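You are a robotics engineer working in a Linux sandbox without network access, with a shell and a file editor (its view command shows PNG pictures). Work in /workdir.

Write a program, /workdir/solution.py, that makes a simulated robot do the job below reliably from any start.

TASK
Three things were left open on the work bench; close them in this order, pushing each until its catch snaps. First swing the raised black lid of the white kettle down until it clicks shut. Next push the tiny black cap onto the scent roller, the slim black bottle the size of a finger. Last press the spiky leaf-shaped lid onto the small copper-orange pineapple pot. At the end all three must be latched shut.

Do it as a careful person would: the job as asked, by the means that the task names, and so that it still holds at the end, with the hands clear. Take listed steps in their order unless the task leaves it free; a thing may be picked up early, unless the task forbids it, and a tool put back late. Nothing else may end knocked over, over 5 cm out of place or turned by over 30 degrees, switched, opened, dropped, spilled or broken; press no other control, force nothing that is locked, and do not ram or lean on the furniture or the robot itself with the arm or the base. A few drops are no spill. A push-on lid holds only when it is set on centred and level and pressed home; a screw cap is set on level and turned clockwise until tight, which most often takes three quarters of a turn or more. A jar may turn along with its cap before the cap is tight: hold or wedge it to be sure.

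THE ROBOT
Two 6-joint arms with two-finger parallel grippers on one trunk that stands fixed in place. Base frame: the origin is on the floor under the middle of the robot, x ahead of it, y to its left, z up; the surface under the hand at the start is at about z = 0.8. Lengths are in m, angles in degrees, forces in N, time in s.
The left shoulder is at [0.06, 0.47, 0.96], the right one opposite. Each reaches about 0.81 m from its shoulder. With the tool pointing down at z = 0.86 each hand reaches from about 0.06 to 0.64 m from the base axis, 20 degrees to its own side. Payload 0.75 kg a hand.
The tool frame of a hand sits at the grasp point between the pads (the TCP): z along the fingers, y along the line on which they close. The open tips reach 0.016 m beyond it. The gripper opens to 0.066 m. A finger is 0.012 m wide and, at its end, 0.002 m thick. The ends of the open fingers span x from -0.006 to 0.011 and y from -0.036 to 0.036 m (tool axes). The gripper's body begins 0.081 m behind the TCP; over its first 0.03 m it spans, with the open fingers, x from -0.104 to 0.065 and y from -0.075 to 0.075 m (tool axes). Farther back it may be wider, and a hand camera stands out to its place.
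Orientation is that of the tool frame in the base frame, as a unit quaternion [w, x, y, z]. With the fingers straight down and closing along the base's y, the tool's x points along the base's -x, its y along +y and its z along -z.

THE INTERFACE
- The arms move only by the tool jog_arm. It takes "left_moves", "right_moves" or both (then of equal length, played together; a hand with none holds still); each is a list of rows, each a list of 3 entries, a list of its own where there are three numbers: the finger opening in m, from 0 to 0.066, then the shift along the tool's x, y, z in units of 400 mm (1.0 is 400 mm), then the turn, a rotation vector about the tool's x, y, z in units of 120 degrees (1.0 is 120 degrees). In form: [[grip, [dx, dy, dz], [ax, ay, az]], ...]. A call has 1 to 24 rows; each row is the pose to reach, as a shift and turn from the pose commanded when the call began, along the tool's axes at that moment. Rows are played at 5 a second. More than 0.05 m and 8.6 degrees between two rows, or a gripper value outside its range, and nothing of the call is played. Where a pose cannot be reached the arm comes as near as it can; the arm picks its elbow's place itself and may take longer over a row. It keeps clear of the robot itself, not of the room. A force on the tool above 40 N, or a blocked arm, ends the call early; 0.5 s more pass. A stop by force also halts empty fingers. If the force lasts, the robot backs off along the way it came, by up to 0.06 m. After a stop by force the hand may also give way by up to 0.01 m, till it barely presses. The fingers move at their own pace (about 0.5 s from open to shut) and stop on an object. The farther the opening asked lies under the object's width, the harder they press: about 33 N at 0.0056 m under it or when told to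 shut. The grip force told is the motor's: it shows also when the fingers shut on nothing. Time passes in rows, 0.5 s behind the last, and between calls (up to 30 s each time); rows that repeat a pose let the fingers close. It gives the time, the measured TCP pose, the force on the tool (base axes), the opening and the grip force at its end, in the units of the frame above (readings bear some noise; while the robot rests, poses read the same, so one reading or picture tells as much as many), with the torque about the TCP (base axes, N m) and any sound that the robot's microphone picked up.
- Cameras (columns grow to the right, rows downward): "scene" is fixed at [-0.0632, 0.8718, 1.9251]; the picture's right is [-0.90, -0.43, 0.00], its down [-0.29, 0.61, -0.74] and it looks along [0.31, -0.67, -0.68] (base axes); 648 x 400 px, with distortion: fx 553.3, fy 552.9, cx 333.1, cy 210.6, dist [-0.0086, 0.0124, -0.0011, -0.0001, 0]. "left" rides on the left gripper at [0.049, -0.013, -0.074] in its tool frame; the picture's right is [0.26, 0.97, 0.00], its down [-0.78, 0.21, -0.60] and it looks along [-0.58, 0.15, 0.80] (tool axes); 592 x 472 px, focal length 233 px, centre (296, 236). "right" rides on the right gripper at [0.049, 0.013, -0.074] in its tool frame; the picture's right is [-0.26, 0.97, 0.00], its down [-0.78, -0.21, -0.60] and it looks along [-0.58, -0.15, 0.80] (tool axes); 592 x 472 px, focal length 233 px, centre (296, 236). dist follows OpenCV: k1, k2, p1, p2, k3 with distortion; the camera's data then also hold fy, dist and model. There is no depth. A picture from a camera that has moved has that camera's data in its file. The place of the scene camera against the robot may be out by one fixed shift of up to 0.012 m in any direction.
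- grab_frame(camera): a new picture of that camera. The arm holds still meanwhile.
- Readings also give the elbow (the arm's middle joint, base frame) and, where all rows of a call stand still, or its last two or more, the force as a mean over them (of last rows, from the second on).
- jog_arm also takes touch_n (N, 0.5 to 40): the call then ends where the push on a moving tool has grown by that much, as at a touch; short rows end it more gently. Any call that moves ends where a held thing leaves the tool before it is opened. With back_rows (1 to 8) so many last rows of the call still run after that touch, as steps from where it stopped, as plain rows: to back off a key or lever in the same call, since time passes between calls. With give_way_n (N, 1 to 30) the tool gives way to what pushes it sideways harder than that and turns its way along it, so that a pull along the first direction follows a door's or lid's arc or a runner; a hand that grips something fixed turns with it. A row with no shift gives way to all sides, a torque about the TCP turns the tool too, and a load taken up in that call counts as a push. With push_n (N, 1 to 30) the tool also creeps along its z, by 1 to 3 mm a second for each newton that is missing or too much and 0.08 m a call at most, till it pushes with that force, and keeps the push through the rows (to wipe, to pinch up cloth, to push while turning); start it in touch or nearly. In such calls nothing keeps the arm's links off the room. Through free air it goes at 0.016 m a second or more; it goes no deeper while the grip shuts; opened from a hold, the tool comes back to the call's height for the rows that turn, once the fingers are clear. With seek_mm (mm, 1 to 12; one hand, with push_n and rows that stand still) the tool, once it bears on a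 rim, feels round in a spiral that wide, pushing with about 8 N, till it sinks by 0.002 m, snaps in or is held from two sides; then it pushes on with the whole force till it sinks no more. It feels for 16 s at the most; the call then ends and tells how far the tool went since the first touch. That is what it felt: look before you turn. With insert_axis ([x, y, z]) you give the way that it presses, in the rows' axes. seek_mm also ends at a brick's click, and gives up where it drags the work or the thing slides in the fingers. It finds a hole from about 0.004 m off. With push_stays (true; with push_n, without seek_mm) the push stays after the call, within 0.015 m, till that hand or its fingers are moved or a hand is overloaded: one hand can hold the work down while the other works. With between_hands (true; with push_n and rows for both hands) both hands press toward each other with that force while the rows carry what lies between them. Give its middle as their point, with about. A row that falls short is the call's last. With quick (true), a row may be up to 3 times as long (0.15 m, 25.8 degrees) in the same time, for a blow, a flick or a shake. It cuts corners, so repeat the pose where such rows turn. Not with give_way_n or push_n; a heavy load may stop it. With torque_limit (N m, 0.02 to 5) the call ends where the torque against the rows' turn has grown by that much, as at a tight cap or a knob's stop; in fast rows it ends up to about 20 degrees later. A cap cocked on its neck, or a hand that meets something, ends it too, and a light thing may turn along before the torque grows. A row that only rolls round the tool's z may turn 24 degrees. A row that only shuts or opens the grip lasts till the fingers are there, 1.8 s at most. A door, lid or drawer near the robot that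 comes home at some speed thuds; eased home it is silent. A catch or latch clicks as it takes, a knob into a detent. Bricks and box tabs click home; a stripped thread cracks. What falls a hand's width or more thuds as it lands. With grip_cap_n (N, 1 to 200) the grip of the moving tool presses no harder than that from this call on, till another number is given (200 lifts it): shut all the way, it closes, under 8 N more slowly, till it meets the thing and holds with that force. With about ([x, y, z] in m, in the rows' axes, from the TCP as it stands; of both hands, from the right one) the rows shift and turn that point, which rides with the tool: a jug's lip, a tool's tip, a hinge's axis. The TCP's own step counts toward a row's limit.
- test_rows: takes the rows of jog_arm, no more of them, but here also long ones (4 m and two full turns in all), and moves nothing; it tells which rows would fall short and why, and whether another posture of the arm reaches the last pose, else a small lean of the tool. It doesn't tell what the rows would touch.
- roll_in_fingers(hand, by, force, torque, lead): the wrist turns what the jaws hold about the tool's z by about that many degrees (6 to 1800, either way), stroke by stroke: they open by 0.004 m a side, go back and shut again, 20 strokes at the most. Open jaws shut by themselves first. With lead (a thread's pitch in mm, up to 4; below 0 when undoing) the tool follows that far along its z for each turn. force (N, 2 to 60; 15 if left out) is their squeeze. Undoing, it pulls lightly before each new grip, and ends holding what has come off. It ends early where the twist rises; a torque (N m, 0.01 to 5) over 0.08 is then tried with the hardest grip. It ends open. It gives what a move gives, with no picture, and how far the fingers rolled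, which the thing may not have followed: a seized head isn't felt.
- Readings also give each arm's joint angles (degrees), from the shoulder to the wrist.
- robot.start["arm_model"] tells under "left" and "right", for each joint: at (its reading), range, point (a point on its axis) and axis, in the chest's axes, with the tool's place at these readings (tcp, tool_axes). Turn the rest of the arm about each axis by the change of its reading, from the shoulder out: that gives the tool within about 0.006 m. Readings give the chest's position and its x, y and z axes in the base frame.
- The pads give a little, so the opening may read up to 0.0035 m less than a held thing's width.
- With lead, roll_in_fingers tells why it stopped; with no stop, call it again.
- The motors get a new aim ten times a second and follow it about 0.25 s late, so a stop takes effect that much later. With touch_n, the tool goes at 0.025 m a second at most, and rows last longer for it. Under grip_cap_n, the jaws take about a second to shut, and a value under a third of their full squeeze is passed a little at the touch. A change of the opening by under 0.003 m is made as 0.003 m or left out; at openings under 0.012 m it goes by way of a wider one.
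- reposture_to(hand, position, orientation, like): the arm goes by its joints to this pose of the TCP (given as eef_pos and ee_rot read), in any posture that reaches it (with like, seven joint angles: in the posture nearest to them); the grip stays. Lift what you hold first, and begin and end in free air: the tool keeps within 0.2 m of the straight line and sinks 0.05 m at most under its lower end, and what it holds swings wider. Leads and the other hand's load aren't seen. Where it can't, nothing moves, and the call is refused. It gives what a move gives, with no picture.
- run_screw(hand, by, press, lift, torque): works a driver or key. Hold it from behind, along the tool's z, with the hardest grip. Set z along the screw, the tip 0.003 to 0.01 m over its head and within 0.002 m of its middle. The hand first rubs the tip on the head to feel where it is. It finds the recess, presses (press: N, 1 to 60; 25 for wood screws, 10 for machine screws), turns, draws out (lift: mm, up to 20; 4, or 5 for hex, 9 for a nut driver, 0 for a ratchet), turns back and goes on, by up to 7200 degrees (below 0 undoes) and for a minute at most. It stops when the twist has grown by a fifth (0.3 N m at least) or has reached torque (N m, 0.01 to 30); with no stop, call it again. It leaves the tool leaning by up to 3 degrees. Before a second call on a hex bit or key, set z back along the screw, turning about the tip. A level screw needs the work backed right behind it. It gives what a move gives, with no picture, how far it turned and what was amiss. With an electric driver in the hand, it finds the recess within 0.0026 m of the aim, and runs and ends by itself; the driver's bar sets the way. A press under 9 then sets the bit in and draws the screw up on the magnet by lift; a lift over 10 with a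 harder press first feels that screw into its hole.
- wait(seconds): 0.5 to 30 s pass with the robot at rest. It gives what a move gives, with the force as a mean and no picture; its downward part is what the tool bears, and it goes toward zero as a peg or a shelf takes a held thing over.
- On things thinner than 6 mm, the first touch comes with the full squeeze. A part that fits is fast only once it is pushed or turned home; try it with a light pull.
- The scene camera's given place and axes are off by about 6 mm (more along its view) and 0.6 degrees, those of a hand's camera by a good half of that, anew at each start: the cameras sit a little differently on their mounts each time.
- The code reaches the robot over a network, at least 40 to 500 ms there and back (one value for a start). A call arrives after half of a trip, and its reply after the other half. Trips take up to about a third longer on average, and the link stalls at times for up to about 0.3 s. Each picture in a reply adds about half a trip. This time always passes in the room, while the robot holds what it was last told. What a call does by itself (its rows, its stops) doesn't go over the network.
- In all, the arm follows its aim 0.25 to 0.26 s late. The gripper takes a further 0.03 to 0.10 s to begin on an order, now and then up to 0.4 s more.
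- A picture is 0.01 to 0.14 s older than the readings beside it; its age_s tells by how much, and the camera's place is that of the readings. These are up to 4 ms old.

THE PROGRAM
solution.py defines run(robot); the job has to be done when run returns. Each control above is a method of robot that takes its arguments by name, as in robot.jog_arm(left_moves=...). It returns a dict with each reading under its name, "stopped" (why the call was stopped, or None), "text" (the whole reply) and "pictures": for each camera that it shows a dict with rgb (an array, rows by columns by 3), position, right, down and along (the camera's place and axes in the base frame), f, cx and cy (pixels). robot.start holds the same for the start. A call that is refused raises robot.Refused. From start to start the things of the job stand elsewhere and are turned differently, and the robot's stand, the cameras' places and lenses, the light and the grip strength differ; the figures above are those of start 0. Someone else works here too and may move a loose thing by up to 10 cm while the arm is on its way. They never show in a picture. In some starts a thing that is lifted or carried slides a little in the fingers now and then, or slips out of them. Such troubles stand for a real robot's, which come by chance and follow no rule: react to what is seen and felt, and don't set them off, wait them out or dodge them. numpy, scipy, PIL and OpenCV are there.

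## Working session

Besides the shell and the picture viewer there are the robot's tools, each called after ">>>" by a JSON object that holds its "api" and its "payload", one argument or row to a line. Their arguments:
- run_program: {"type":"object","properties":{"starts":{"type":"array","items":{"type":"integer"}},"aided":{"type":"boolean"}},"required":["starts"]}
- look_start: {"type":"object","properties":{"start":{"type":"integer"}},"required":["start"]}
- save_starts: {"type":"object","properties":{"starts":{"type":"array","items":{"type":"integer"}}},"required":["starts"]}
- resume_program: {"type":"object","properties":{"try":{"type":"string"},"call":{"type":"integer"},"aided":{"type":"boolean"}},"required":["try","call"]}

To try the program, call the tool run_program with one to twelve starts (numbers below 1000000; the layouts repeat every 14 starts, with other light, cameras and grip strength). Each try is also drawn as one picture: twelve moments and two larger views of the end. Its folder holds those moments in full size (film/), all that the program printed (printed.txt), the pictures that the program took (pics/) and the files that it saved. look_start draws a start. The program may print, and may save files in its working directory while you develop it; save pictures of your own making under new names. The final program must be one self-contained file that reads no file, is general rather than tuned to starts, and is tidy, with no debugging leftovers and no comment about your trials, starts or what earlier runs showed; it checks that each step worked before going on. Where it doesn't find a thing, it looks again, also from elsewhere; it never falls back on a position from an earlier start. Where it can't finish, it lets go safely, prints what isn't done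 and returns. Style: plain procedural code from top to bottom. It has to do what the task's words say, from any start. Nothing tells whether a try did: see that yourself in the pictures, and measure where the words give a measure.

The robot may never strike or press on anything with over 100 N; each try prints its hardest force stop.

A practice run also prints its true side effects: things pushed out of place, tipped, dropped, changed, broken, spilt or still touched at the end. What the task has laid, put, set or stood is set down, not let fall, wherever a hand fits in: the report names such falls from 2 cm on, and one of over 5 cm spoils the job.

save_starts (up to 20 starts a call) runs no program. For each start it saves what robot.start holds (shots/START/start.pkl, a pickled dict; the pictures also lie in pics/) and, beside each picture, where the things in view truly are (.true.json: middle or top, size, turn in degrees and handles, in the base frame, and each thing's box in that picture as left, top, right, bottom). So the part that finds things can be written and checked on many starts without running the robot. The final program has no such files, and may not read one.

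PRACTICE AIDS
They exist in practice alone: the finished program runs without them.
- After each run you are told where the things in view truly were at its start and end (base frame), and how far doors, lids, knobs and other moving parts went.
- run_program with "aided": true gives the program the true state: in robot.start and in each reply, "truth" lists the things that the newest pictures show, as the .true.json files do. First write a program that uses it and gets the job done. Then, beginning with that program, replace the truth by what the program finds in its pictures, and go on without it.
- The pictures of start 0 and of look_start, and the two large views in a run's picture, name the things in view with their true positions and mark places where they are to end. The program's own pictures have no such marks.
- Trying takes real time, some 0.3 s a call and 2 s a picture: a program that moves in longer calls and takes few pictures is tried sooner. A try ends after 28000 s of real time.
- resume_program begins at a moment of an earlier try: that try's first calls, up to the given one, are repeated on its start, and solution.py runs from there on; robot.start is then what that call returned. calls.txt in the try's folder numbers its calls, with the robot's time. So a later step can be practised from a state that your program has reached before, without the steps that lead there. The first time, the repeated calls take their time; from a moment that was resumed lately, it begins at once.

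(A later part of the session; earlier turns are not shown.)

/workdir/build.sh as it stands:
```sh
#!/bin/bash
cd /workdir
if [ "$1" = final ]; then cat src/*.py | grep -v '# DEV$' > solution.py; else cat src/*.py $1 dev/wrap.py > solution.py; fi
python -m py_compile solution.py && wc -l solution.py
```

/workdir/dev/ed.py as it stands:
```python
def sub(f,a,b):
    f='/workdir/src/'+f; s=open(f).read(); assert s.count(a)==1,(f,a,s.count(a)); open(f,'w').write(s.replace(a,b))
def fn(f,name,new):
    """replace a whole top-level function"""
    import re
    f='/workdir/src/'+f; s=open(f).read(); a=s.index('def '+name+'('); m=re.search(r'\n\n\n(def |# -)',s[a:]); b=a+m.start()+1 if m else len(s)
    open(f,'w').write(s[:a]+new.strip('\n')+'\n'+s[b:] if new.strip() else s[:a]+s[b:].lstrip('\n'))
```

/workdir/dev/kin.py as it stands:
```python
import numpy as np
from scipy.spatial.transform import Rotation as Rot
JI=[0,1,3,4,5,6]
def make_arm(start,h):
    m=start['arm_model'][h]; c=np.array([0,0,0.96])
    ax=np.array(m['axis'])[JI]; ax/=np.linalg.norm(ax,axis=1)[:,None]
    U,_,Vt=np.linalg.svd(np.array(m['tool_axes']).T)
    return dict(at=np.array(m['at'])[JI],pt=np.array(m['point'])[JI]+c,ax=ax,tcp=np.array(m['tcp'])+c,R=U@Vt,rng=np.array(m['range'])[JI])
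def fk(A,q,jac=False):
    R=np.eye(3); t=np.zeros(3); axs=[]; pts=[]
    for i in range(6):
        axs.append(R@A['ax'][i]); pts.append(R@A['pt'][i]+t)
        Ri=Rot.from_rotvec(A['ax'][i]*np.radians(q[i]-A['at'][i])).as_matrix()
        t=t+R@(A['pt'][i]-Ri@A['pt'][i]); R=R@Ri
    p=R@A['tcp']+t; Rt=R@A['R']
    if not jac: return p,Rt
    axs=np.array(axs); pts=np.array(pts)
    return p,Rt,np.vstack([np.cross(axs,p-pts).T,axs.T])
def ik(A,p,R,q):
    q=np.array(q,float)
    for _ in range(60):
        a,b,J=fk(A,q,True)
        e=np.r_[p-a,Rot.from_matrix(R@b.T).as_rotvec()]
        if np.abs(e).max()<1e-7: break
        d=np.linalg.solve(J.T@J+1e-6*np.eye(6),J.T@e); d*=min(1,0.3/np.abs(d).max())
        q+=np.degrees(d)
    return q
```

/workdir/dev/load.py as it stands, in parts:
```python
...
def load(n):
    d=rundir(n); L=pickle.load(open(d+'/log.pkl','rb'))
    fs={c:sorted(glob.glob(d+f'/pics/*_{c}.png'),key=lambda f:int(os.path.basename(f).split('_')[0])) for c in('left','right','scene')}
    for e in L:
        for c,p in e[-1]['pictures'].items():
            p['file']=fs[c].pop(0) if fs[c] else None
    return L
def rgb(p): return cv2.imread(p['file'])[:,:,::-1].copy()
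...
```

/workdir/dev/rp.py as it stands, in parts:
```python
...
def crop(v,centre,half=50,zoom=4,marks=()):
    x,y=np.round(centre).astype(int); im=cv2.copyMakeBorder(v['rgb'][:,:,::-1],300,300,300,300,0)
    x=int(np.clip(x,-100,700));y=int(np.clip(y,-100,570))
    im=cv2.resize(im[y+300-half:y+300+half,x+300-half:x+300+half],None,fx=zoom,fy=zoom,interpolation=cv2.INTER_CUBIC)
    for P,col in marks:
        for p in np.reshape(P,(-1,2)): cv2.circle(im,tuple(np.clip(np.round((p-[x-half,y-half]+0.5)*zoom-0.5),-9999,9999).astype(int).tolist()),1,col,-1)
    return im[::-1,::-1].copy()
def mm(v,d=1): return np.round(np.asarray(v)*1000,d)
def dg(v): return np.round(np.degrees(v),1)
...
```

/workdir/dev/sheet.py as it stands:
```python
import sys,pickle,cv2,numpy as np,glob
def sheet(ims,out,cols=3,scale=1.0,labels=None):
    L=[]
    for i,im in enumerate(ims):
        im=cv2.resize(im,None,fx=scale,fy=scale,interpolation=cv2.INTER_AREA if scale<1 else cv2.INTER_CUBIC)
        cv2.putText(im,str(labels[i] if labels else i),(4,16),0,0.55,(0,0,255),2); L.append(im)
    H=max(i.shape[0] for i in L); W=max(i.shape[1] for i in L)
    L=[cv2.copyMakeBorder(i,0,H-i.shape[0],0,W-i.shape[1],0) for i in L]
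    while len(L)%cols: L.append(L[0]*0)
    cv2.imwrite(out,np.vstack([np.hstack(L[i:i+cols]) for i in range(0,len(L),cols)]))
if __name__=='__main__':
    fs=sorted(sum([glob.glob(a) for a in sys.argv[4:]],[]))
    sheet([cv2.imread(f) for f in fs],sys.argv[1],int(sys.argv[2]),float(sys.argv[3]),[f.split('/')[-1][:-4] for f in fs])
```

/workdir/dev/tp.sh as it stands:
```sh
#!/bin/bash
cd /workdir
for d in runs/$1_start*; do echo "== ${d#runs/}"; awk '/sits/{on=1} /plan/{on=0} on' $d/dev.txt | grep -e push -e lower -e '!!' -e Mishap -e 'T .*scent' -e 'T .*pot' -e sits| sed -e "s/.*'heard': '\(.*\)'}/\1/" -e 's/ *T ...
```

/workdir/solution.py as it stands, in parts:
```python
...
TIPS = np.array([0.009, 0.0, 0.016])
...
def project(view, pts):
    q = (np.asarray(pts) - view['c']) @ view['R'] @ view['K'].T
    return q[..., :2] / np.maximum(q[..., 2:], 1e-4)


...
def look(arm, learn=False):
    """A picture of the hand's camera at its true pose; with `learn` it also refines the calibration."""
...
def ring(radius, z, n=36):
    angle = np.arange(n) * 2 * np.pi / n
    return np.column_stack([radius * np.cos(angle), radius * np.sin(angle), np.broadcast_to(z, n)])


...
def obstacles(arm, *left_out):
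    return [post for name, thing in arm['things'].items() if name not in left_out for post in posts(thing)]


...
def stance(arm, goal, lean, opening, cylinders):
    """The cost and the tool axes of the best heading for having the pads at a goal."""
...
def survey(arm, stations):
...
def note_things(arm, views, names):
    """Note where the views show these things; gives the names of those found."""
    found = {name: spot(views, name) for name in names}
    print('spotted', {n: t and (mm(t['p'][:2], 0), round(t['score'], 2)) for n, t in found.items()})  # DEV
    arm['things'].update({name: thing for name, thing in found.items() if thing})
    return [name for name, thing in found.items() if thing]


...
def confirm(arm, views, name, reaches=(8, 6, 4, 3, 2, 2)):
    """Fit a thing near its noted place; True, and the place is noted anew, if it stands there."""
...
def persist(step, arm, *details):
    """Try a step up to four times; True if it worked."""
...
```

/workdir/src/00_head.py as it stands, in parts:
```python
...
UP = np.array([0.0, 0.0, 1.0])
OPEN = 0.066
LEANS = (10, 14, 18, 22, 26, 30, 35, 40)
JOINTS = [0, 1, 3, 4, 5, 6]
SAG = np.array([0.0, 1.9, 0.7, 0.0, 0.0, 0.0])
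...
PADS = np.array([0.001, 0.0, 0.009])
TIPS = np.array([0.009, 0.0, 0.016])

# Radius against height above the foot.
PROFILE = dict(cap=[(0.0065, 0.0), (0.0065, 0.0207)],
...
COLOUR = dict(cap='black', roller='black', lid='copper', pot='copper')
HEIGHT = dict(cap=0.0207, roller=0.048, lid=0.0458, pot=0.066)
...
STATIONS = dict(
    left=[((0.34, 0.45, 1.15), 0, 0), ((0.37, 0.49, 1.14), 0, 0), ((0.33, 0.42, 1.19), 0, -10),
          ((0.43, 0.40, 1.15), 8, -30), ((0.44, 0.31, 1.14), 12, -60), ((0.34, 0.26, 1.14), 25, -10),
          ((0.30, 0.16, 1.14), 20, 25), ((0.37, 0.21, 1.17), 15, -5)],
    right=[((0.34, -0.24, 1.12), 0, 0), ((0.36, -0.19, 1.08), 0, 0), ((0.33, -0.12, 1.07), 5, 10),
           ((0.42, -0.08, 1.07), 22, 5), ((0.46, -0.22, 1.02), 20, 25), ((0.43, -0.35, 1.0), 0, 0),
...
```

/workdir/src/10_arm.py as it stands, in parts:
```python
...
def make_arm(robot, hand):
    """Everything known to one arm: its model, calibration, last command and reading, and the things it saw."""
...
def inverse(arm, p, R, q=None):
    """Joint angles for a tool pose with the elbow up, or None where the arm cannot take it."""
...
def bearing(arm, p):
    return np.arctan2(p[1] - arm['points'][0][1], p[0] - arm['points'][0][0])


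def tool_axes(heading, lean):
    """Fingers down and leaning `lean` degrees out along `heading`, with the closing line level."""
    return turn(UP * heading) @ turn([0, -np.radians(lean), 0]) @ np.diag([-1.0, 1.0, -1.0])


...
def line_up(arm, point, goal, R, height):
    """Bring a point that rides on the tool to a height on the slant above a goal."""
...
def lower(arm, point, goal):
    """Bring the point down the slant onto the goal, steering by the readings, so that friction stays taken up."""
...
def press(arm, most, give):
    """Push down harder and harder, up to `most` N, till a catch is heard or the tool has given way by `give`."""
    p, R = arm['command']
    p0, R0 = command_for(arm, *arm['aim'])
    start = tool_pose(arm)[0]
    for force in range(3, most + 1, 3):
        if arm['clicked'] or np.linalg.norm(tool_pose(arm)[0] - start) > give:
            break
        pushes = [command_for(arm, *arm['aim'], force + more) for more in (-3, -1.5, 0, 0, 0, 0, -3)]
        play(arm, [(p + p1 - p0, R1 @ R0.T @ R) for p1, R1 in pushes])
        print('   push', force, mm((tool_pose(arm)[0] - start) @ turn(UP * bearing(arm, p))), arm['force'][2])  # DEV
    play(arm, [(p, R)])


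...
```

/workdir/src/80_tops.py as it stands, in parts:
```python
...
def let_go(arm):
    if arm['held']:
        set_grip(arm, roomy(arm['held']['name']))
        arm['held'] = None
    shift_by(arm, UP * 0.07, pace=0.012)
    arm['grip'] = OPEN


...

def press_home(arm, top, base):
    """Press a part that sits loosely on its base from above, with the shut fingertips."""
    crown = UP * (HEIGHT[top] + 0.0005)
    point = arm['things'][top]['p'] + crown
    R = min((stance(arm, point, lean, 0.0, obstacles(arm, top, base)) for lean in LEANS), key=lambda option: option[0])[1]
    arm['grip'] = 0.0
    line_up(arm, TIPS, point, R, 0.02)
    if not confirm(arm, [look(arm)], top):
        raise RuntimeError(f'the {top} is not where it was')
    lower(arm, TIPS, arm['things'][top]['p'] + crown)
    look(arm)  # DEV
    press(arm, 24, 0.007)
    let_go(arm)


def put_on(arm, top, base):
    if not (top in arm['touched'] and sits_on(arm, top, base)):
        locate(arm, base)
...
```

```bash
cd /workdir/dev; export OMP_NUM_THREADS=1; cat load.py | head -40; cat > /tmp/a.py <<'E'
from rp import *
ims=[]
import glob
for d in sorted(glob.glob('/workdir/runs/019_start*')):
    s=int(d.split('start')[1])
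    L=load((19,s))
    for i,(n,kw,r) in enumerate(L):
        if n=='grab_frame' and i>1 and L[i-1][2].get('right_gripper_width',1)<0.003:
            p=r['pictures']['right']; v=dict(rgb=rgb(p)[:,:,:3])
            ims.append((s,i,crop(v,(268,232),45,4)))
print([(s,i) for s,i,_ in ims])
sel=[]
for s in sorted(set(a for a,_,_ in ims)):
    sel+= [im for a,i,im in ims if a==s][1:2]
sheet(sel,'../v/a.png',3,1)
E
PYTHONPATH=. python /tmp/a.py
```

```text
import sys,pickle,glob,cv2,os; sys.path.insert(0,'/workdir/dev')
from kin import *
from sheet import sheet
np.set_printoptions(precision=2,suppress=True,linewidth=200)
def quat(q): return Rot.from_quat([q[1], q[2], q[3], q[0]]).as_matrix()
def rundir(n): return f'/workdir/runs/{n[0]:03d}_start{n[1]}' if isinstance(n,tuple) else sorted(glob.glob(f'/workdir/runs/{int(n):03d}_*'))[0]
def load(n):
    d=rundir(n); L=pickle.load(open(d+'/log.pkl','rb'))
    fs={c:sorted(glob.glob(d+f'/pics/*_{c}.png'),key=lambda f:int(os.path.basename(f).split('_')[0])) for c in('left','right','scene')}
    for e in L:
        for c,p in e[-1]['pictures'].items():
            p['file']=fs[c].pop(0) if fs[c] else None
    return L
def rgb(p): return cv2.imread(p['file'])[:,:,::-1].copy()
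def plot(series,out,cols=3,W=420,H=300):
    ims=[]
    C=[(200,0,0),(0,140,0),(0,0,220),(0,160,200),(180,0,180),(90,90,90)]
    for title,*curves in series:
        im=np.full((H,W,3),255,np.uint8)
        X=np.concatenate([c[0] for c in curves]);Y=np.concatenate([c[1] for c in curves])
        x0,x1,y0,y1=X.min(),X.max()+1e-9,Y.min(),Y.max()+1e-9
        f=lambda x,y:(int(45+(x-x0)/(x1-x0)*(W-55)),int(H-22-(y-y0)/(y1-y0)*(H-45)))
        for k in range(5):
            y=y0+(y1-y0)*k/4; cv2.line(im,f(x0,y),f(x1,y),(225,225,225)); cv2.putText(im,f'{y:.4g}',(0,f(x0,y)[1]+3),0,0.35,(0,0,0))
            x=x0+(x1-x0)*k/4; cv2.line(im,f(x,y0),f(x,y1),(225,225,225)); cv2.putText(im,f'{x:.4g}',(f(x,y0)[0]-25,H-6),0,0.35,(0,0,0))
        for c,col in zip(curves,C*5):
            P=[f(x,y) for x,y in zip(c[0],c[1])]
            if len(c)<3: cv2.polylines(im,[np.array(P)],False,col,1,cv2.LINE_AA)
            for p in P: cv2.circle(im,p,2,col,-1)
        ims.append(im)
    sheet(ims,out,cols,1,[s[0] for s in series])Traceback (most recent call last):
  File "/tmp/a.py", line 1, in <module>
    from rp import *
  File "/workdir/dev/rp.py", line 2, in <module>
    from load import load,rgb,sheet,plot,rundir,pickle
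  File "/workdir/dev/load.py", line 1, in <module>
    import sys,pickle,glob,cv2,os; sys.path.insert(0,'/workdir/dev')
    ^^^^^^^^^^^^^^^^^^^^^^^^^^^^^
ModuleNotFoundError: No module named 'cv2'
```

View /workdir/v/a.png

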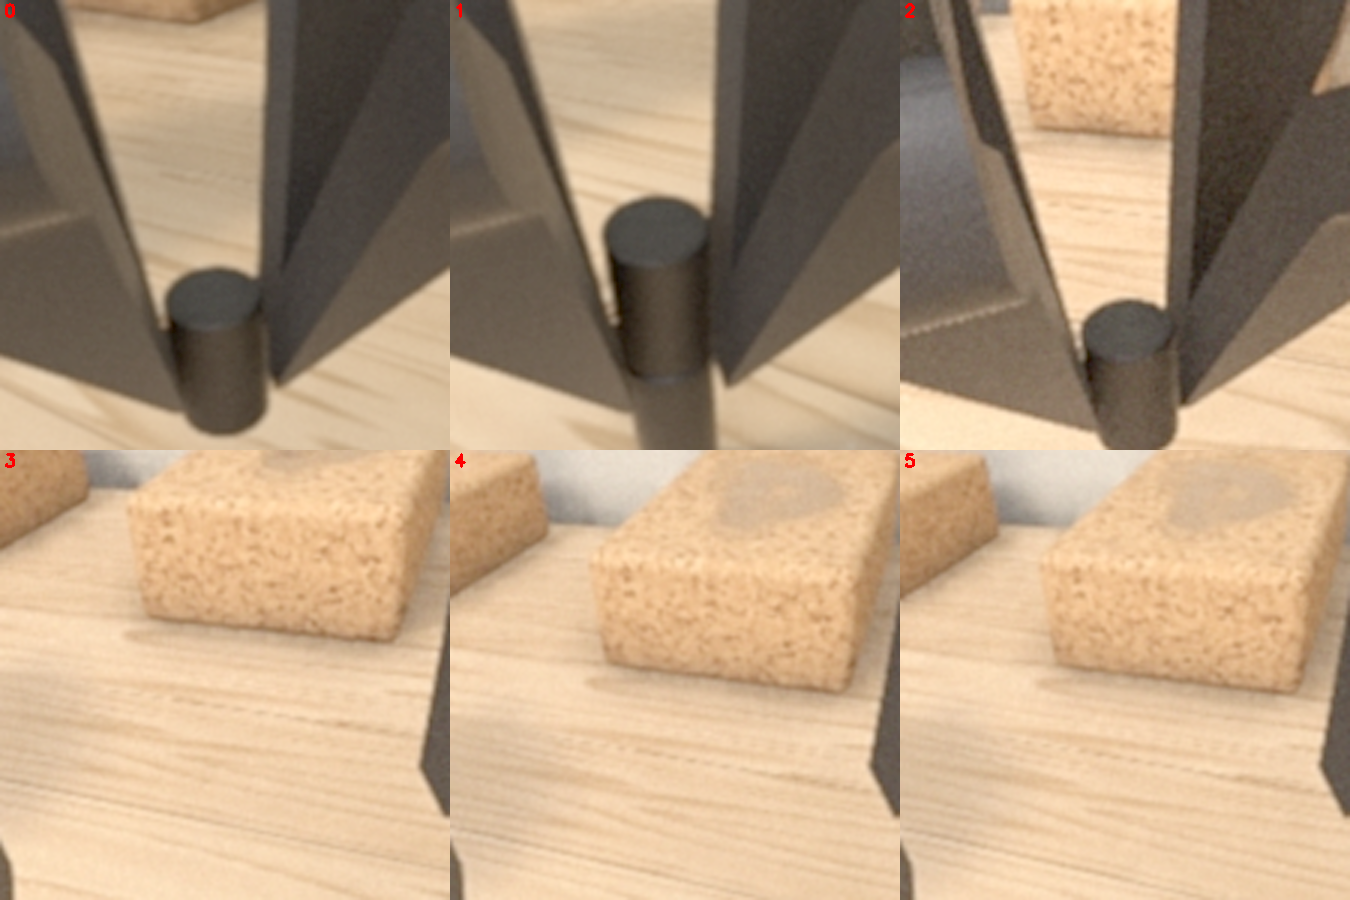

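```bash
cd /workdir/dev; export OMP_NUM_THREADS=1; cp /tmp/a.py t1.py; python t1.py; ./tp.sh 019
```

```text
[(104, 52), (104, 58), (104, 110), (104, 116), (105, 53), (105, 58), (105, 119), (105, 124), (106, 51), (106, 57), (106, 66), (106, 220), (106, 225), (111, 53), (111, 59), (111, 65), (111, 112), (111, 118), (14, 52), (14, 58), (14, 112), (14, 117), (19, 53), (19, 59), (19, 114), (19, 120)]
== 019_start104
 s[0.76] 
 L[-0.4 -0.3 -0.6] 3 [-0.2 -0. -0.3] 5.7 6 [-0.3 -0. -0.4] 10.6 9 [-0.3 -0.2 -0.6] 16.4 snap 12 [-0.3 -0.2 -1.6] 19.2 s[0.76] 
 s[0.87 0.02] 
 L[ 0.4 0.6 -0.7] 3 [ 0. 0.3 -1.5] 3.8 snap 6 [-0.6 0.2 -2.6] 8.5 s[0.85 0. ] 
== 019_start105
 s[0.72] 
t1 t0 L[ 0.3 -0. 0.5] 3 [-0.3 0.7 -1. ] 7.4 6 [-0.3 1. -1.3] 12.4 9 [-1.4 1.7 -1.6] 12.1 t1 snap 12 [-1.5 1.2 -1.9] 20.4 t0 s[0.75] 
 s[0.9 0.01] 
 L[-0.5 0. -0.7] 3 [-0. 0.2 0.1] -0.2 snap 6 [ 0. -0.4 -1.4] 6.0 s[0.91 0. ] 
== 019_start106
 s[0.76] 
 L[0.5 1.1 0.1] 3 [-1.9 -0.2 -1.9] 6.6 6 [-2.3 0.7 -2.8] 11.7 9 [-3.4 1.9 -3.4] 15.3 12 [-4.2 2.5 -4. ] 20.0 15 [-4.6 2.7 -4.3] 24.8 t0 18 [-6.1 5.8 -5. ] 25.8 t90 Mishap: the catch did not take s[0.01] 
Mishap: the roller is not seen on the bench s[0.02] 
Mishap: the roller is not seen on the bench s[0.01] 
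Mishap: the roller is not seen on the bench s[0.88 0. ] 
 L[-0.5 0.4 -0.2] 3 [-0.8 -0.3 -1.8] 4.9 snap 6 [-0.9 -0.2 -3.1] 9.2 s[0.88 0. ] 
== 019_start111
 s[0.73] 
 L[-0.5 -0. 0.1] 3 [-0.1 0.6 -0.3] 4.3 6 [-0.3 1.1 -0.6] 13.0 9 [-1.1 1.8 -1. ] 17.0 12 [-1.8 1.6 -1.2] 17.9 t3 snap', 'stopped in row 6 (right hand)': 'the force on the tool passed its limit at 40 N (the readings are from after the stop); the commanded pose is now the measured one Mishap: the arm was stopped t4 t0 s[0.74] 
 s[0.9 0.13] 
 L[0.7 0.5 0.2] snap 3 [-0.8 -0.3 -1.5] 3.8 s[0.91 0.13] 
== 019_start14
 s[0.74] 
 L[-0.1 0. 0.3] 3 [-0.4 -0.9 -1.9] 6.4 6 [-1.6 -0.7 -2.1] 9.1 9 [-1.6 -0. -2.6] 16.5 12 [-1.9 -0.2 -2.8] 19.7 t3 snap 15 [-3. -0. -3.5] 22.5 t2 t0 s[0.75] 
 s[0.92 0.01] 
 L[-0.6 -0.5 -0.3] 3 [-0.3 -0.3 -2.3] 5.2 snap 6 [-1.2 -0.1 -3.5] 8.0 s[0.91 0.01] 
== 019_start19
 s[0.73] 
 L[ 0.5 0.2 -0.5] 3 [-0.9 0. -0.8] 3.6 6 [-1.1 -0. -0.8] 8.3 9 [-1. 0.9 -1. ] 16.4 12 [-1.8 1.2 -1.5] 16.6 15 [-2. 1.1 -1.5] 26.5 t1 snap 18 [-2.7 -0.4 -1.7] 28.8 t0 s[0.73] 
 s[0.92 0.01] 
 L[ 0.8 -0.3 -0.1] 3 [-0.5 0.3 -0.6] 4.7 t0 snap 6 [-0.5 -0.1 -1.4] 9.0 t0 s[0.92 0. ] 
```

View /workdir/v/a.png

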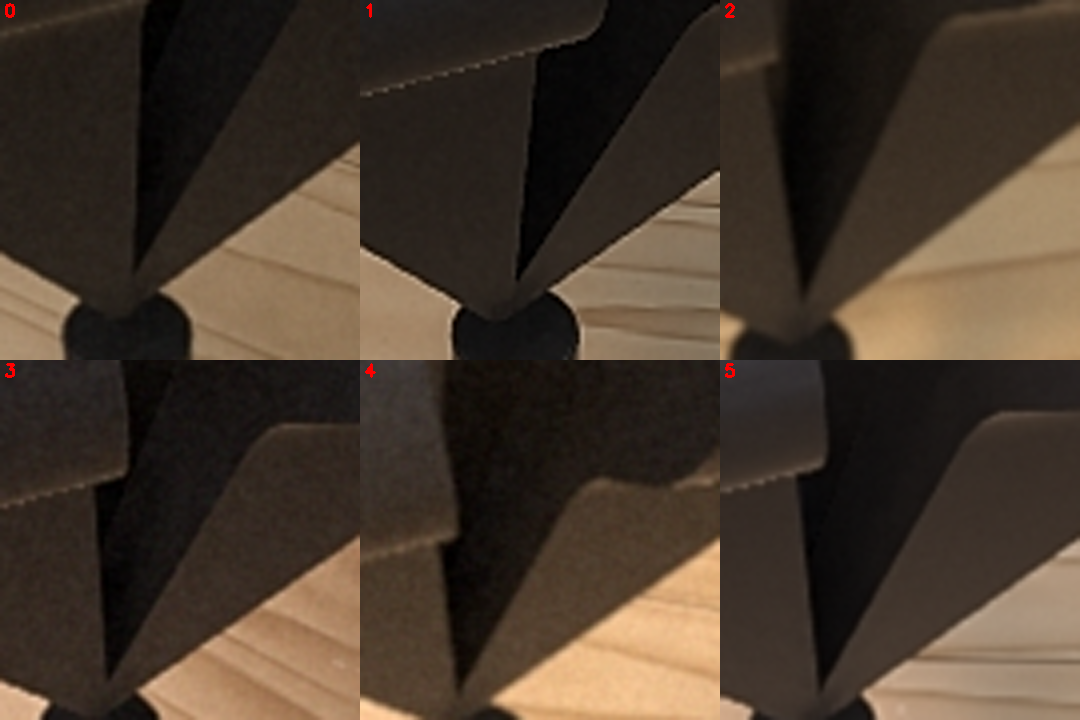

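```bash
cd /workdir/dev; export OMP_NUM_THREADS=1; cat held.py; cat cmdlog.py; cat cache.py
```

```text
# re-run the recorded program against its log, dumping every refit_held input
from rp import *
import io,contextlib
run_,st=int(sys.argv[1]),int(sys.argv[2])
L=load((run_,st))
src=open(sys.argv[3]).read().split('# ---- development only')[0]
G={'mm':mm,'dg':dg}; exec(src,G)
class End(Exception): pass
class RB:
    class Refused(Exception): pass
    start=L[0][2]; i=0
    def __getattr__(s,name):
        def f(**kw):
            RB.i+=1
            if RB.i>=len(L) or L[RB.i][0]!=name: raise End((RB.i,name))
            r=dict(L[RB.i][2])
            if name=='grab_frame': r['pictures']={c:dict(p,rgb=rgb(p)) for c,p in r['pictures'].items()}
            return r
        return f
OUT=[]; orig=G['refit_held']
def spy(arm,view,*a):
    before=G['held_pose'](arm); orig(arm,view,*a)
    T={}
    for e in L[:RB.i+1]: T.update({t['name']:t for t in e[2].get('truth',[])})
    OUT.append(dict(i=RB.i,view={k:v for k,v in view.items() if k not in('grey',)},before=before,after=G['held_pose'](arm),tool=G['tool_pose'](arm),truth=T,first=abs(before['p'][2]-0.8)<1e-3))
G['refit_held']=spy
try:
    with contextlib.redirect_stdout(io.StringIO()): G['run'](RB())
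except End as e: print('diverged',e,len(L))
pickle.dump(OUT,open(f'/tmp/h{run_}_{st}.pkl','wb')); print(st,len(OUT))
from rp import *
from load import quat
def cmdlog(n,hand='right'):
    L=load(n); rb=types.SimpleNamespace(start=L[0][2]); arm=make_arm(rb,hand); out=[]; cmd=None
    for i,(name,kw,r) in enumerate(L):
        rows=None
        if name=='reposture_to' and kw['hand']==hand: cmd=(np.array(kw['position']),quat(kw['orientation'])); rows=[cmd]
        elif name=='jog_arm' and hand+'_moves' in kw:
            rows=[(cmd[0]+cmd[1]@np.array(x[1])*.4, cmd[1]@turn(np.radians(np.array(x[2])*120))) for x in kw[hand+'_moves']]; cmd=rows[-1]
        if rows is None: continue
        take_reply(arm,r); qc=inverse(arm,*cmd,arm['q']); p0,R0,J=forward(arm,arm['q'])
        out.append(dict(i=i,t=r['t'],q=arm['q'],qc=qc,p=arm['p_read'],pc=cmd[0],J=J,f=arm['force'],n=len(rows),rows=rows,R=quat(r[hand+'_ee_rot']),Rc=cmd[1],p0=p0))
    return arm,out
if __name__=='__main__':
    arm,O=cmdlog((int(sys.argv[1]),int(sys.argv[2])))
    for a,o in zip(O,O[1:]):
        if int(sys.argv[3])<=o['i']<=int(sys.argv[4]):
            b=turn(UP*bearing(arm,o['p']))
            print(o['i'],o['t'],o['n'],'dcmd',mm((o['pc']-a['pc'])@b),'dp',mm((o['p']-a['p'])@b),'dqc',(o['qc']-a['qc'])[[0,1,2,4]],'lag',(o['qc']-SAG*o['J'][2]-o['q'])[[0,1,2,4]].round(1))
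from rp import *
run,st=int(sys.argv[1]),int(sys.argv[2])
L=load((run,st))
lim=int(sys.argv[3]) if len(sys.argv)>3 else 22
def lrn(i,k):
    r=[e[2] for e in L[:i] if 't' in e[2]][-1]
    return k<lim and r['right_eef_pos'][2]>0.89 and r['right_gripper_force']<5
arm,V=replay((run,st),'right',lrn)
arm['robot']=None; arm['links']=[]
pickle.dump((arm,V),open(f'/tmp/c{run}_{st}.pkl','wb'))
print([(k,v['i']) for k,v in enumerate(V)])
```

```bash
cd /workdir/dev; export OMP_NUM_THREADS=1; cp ../solution.py /tmp/sol19.py; cat > hook.py <<'E'
# re-run the recorded program against its log, dumping the state at every call of a function
from rp import *
import io,contextlib,copy
def rerun(run_,st,file,fname,limit=99):
    L=load((run_,st))
    src=open(file).read().split('# ---- development only')[0]
    G={'mm':mm,'dg':dg}; exec(src,G)
    class End(Exception): pass
    class RB:
        class Refused(Exception): pass
        start=L[0][2]; i=0
        def __getattr__(s,name):
            def f(**kw):
                RB.i+=1
                if RB.i>=len(L) or L[RB.i][0]!=name: raise End((RB.i,name))
                r=dict(L[RB.i][2])
                if name=='grab_frame': r['pictures']={c:dict(p,rgb=rgb(p)) for c,p in r['pictures'].items()}
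                return r
            return f
    OUT=[]; orig=G[fname]; look0=G['look']; last=[None]
    def look1(*a,**k):
        last[0]=look0(*a,**k); return last[0]
    G['look']=look1
    def spy(arm,*a,**k):
        OUT.append(dict(i=RB.i,view={k:v for k,v in last[0].items() if k!='grey'},tool=G['tool_pose'](arm),things=copy.deepcopy(arm['things']),held=copy.deepcopy(arm['held']),errors=arm['errors'],q=arm['q'],aim=arm['aim']))
        if len(OUT)>=limit: raise End('limit')
        return orig(arm,*a,**k)
    G[fname]=spy
    try:
        with contextlib.redirect_stdout(io.StringIO()): G['run'](RB())
    except End as e: print('ended',e,len(L))
    pickle.dump(OUT,open(f'/tmp/k{run_}_{st}.pkl','wb'))
if __name__=='__main__': rerun(int(sys.argv[1]),int(sys.argv[2]),sys.argv[3],sys.argv[4],int(sys.argv[5]) if len(sys.argv)>5 else 99)
E
for s in 104 105 106 111 14 19; do echo $s; done | xargs -P2 -I{} python hook.py 19 {} /tmp/sol19.py press 2
cat > t1.py <<'E'
from rp import *
ims=[]
for s in (104,105,106,111,14,19):
    o=pickle.load(open(f'/tmp/k19_{s}.pkl','rb'))[1]; v=o['view']; p,R=o['tool']; cap=o['things']['cap']
    v['rgb']=np.uint8(255*(v['rgb']/255.)**0.5)
    top=cap['p']+ring(0.0065,0.0207)
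    print(s,'lean',dg(np.arccos(-R[2,2])),mm(o['errors'][8:11]),o['q'])
    ims.append(crop(v,project(v,p+R@TIPS),40,5,[(project(v,top),(0,255,0)),(project(v,p+R@TIPS),(0,0,255)),(project(v,top.mean(0)),(0,255,255))]))
sheet(ims,'../v/a.png',3,1)
E
python t1.py; python cmdlog.py 19 106 50 66
```

```text
ended limit 133
ended limit 125
ended limit 126
ended limit 234
ended limit 129
ended limit 126
104 lean 14.4 [ 0.1 -1.6  1.4] [48.9 29.2 83.3 -7.5 58.4 53.5]
105 lean 14.6 [-1.2  0.9 -0.2] [ 22.9  15.3 106.2  11.3  46.5 -41.1]
106 lean 18.9 [ 1.1  0.7 -7.7] [33.4 23.5 93.7  4.6 41.3 -0.6]
111 lean 14.5 [-1.8 -0.5  3. ] [ 54.4  24.   92.9 -15.4  52.   36.1]
14 lean 18.7 [0.3 3.8 4.1] [ 39.3  27.5  87.3   3.4  46.4 -12.3]
19 lean 14.8 [1.1 6.3 0.5] [ 58.4  26.8  87.9 -12.4  53.9  40.7]
50 53.5 3 dcmd [ -2.7   4.9 -30.5] dp [ -1.1   3.3 -28. ] dqc [ 0.72  1.54  3.73 -5.26] lag [ 0.1  0.9  0.1 -0.1]
52 54.8 3 dcmd [ -3.6   2.3 -11.5] dp [ -3.4   2.4 -11.6] dqc [ 0.28  0.25  1.99 -2.26] lag [ 0.1  0.9  0.1 -0. ]
53 55.6 1 dcmd [ 0.4  1.1 -5.8] dp [ 0.   0.7 -6.3] dqc [ 0.14  0.54  0.34 -0.89] lag [0.2 0.8 0.  0.1]
54 56.4 1 dcmd [ 0.2  0.7 -2.7] dp [ 0.2  1.2 -2.4] dqc [ 0.09  0.26  0.14 -0.41] lag [0.2 0.9 0.  0.1]
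55 57.2 1 dcmd [-0.1  0.  -1.5] dp [ 0.2  0.8 -1.6] dqc [ 0.    0.1   0.14 -0.24] lag [ 0.1  0.9  0.2 -0.1]
56 58.0 1 dcmd [-0.5  0.  -1.3] dp [ 0.1  0.2 -1.3] dqc [ 0.    0.03  0.23 -0.26] lag [ 0.1  0.7  0.3 -0.1]
58 60.1 7 dcmd [0. 0. 0.] dp [-1.   0.1 -1.6] dqc [ 0. -0.  0. -0.] lag [-0.   0.7  0.1 -0. ]
59 62.2 7 dcmd [-3.3  0.1 -7.8] dp [-0.4  0.9 -0.9] dqc [0.   0.64 0.28 0.27] lag [-0.   1.2  0.3  0.2]
60 64.2 7 dcmd [-3.4  0.1 -7.7] dp [-1.1  1.2 -0.6] dqc [0.   0.64 0.28 0.27] lag [-0.1  1.9  0.6  0.3]
61 66.2 7 dcmd [-3.5  0.1 -7.6] dp [-0.7  0.7 -0.7] dqc [0.   0.64 0.28 0.27] lag [-0.2  2.5  0.8  0.3]
62 68.2 7 dcmd [-3.7  0.1 -7.5] dp [-0.5  0.2 -0.3] dqc [0.   0.64 0.28 0.27] lag [-0.2  3.2  1.   0.6]
63 70.2 7 dcmd [-3.8  0.2 -7.4] dp [-1.5  3.3 -0.7] dqc [0.   0.64 0.28 0.27] lag [-0.6  3.8  1.3  0.5]
64 71.0 1 dcmd [17.7 -0.6 38. ] dp [ -5.2  -4.7 -20.2] dqc [-0.   -3.21 -1.42 -1.36] lag [-0.1 -1.3 -0.9 -0.2]
65 72.8 6 dcmd [ 0.  0. 70.] dp [ 6.5 -0.  69.2] dqc [ 0.   -4.83 -6.72 11.53] lag [-0.1 -1.5 -0.8  0.3]
```

View /workdir/v/a.png

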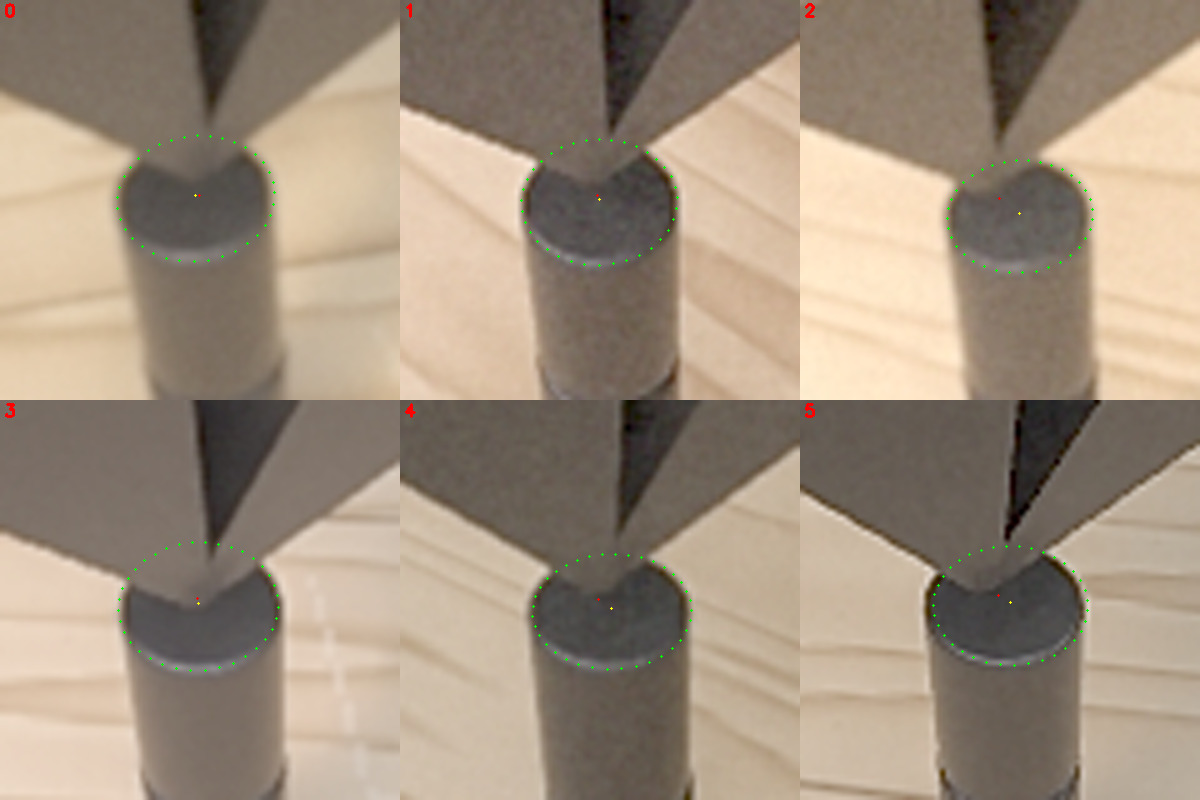

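```bash
cd /workdir/dev; export OMP_NUM_THREADS=1; ls ../shots | tr '\n' ' '; ls ../shots/0 ../shots/0/pics; cat > t1.py <<'E'
from rp import *
import json
L=load((19,104)); rb=types.SimpleNamespace(start=L[0][2]); arm=make_arm(rb,'right')
print(arm['limits'])
for s in range(14):
    T={}
    for f in glob.glob(f'/workdir/shots/{s}/pics/*.true.json'):
        j=json.load(open(f)); j=j if isinstance(j,list) else j['things']
        T.update({t['name']:t for t in j})
    out=[]
    for n in ('scent roller','pineapple pot'):
        if n not in T: out.append('-'); continue
        g=np.r_[T[n]['centre'][:2],0.864 if n[0]=='s' else 0.906]
        o=[round(np.linalg.norm((g-arm['points'][0])[:2]),3)]
        for lean in (0,5,10):
            R=tool_axes(bearing(arm,g),lean); q=inverse(arm,g-R@TIPS,R); q2=inverse(arm,g-R@TIPS+UP*0.045,R)
            o.append((None if q is None else round(q[2]),None if q2 is None else round(q2[2])))
        out.append(o)
    print(s,out)
E
python t1.py
```

```text
0 1 10 11 12 13 14 15 16 17 18 19 2 3 4 5 6 7 8 9 ../shots/0:
pics
start.pkl

../shots/0/pics:
000_left.json
000_left.png
000_left.true.json
000_right.json
000_right.png
000_right.true.json
000_scene.json
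000_scene.png
000_scene.true.json
[[-175.  175.]
 [-104.   70.]
 [   2.  178.]
 [-175.  175.]
 [-105.  126.]
 [-175.  175.]]
0 [[0.525, (62, 57), (70, 65), (77, 72)], [0.566, (30, None), (45, 34), (56, 48)]]
1 [[0.458, (86, 82), (91, 87), (97, 93)], [0.551, (43, 31), (54, 45), (62, 56)]]
2 [[0.454, (87, 83), (92, 88), (98, 94)], [0.517, (61, 53), (68, 62), (75, 69)]]
3 [[0.459, (85, 81), (91, 87), (96, 92)], [0.522, (59, 51), (67, 60), (74, 68)]]
4 [[0.458, (86, 82), (91, 87), (97, 93)], [0.512, (63, 56), (70, 64), (77, 71)]]
5 [[0.496, (73, 69), (80, 75), (86, 82)], [0.496, (69, 63), (76, 70), (82, 77)]]
6 [[0.51, (68, 63), (75, 71), (82, 77)], [0.522, (59, 51), (66, 60), (74, 68)]]
7 [[0.432, (93, 89), (98, 94), (103, 99)], [0.488, (72, 66), (79, 73), (85, 79)]]
8 [[0.51, (68, 63), (75, 70), (81, 77)], [0.466, (80, 74), (85, 80), (91, 86)]]
9 [[0.644, (None, None), (None, None), (None, None)], [0.548, (45, 33), (55, 47), (63, 57)]]
10 [[0.483, (78, 73), (84, 80), (90, 86)], [0.598, (None, None), (None, None), (37, 18)]]
11 [[0.461, (85, 81), (90, 86), (96, 92)], [0.481, (74, 68), (81, 75), (86, 81)]]
12 [[0.447, (89, 85), (94, 90), (99, 96)], [0.567, (30, None), (45, 34), (55, 47)]]
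13 [[0.479, (79, 75), (85, 81), (91, 87)], [0.598, (None, None), (None, None), (36, 15)]]
```

```bash
cd /workdir/dev; export OMP_NUM_THREADS=1; cat > t1.py <<'E'
from ed import *
fn('80_tops.py','press_home','''
def press_home(arm, top, base):
    """Press a part that sits loosely on its base with the ends of both fingers, flat where the arm reaches."""
    crown = UP * (HEIGHT[top] + 0.0005)
    point = arm['things'][top]['p'] + crown
    options = [stance(arm, point, lean, ASTRIDE, obstacles(arm, top, base)) for lean in (0,) + LEANS]
    flat = options[0][0] < 8
    R = options[0][1] if flat else min(options, key=lambda option: option[0])[1]
    arm['grip'] = ASTRIDE
    line_up(arm, ENDS if flat else TIPS, point, R, 0.02)
    if not confirm(arm, [look(arm)], top):
        raise RuntimeError(f'the {top} is not where it was')
    lower(arm, ENDS if flat else TIPS, arm['things'][top]['p'] + crown)
    look(arm)  # DEV
    press(arm, 24, 0.004)
    let_go(arm)
''')
sub('00_head.py','TIPS = np.array([0.009, 0.0, 0.016])\n','TIPS = np.array([0.009, 0.0, 0.016])\nENDS = np.array([0.003, 0.0, 0.016])\n')
sub('00_head.py','OPEN = 0.066\n','OPEN = 0.066\nASTRIDE = 0.006\n')
sub('10_arm.py','for force in range(3, most + 1, 3):','for force in np.arange(3, most + 1, 1.5):')
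E
python t1.py; cd ..; cat > dev/e12.py <<'E'
GRIPPED = 0
def run(robot):
    arm = make_arm(robot, 'right')
    note_things(arm, survey(arm, STATIONS['right'][:2] + STATIONS['right'][4:]), COLOUR)
    print(persist(put_on, arm, 'cap', 'roller'))
E
./build.sh dev/e12.py; cp solution.py /tmp/sol20.py
```

```text
1255 solution.py
```

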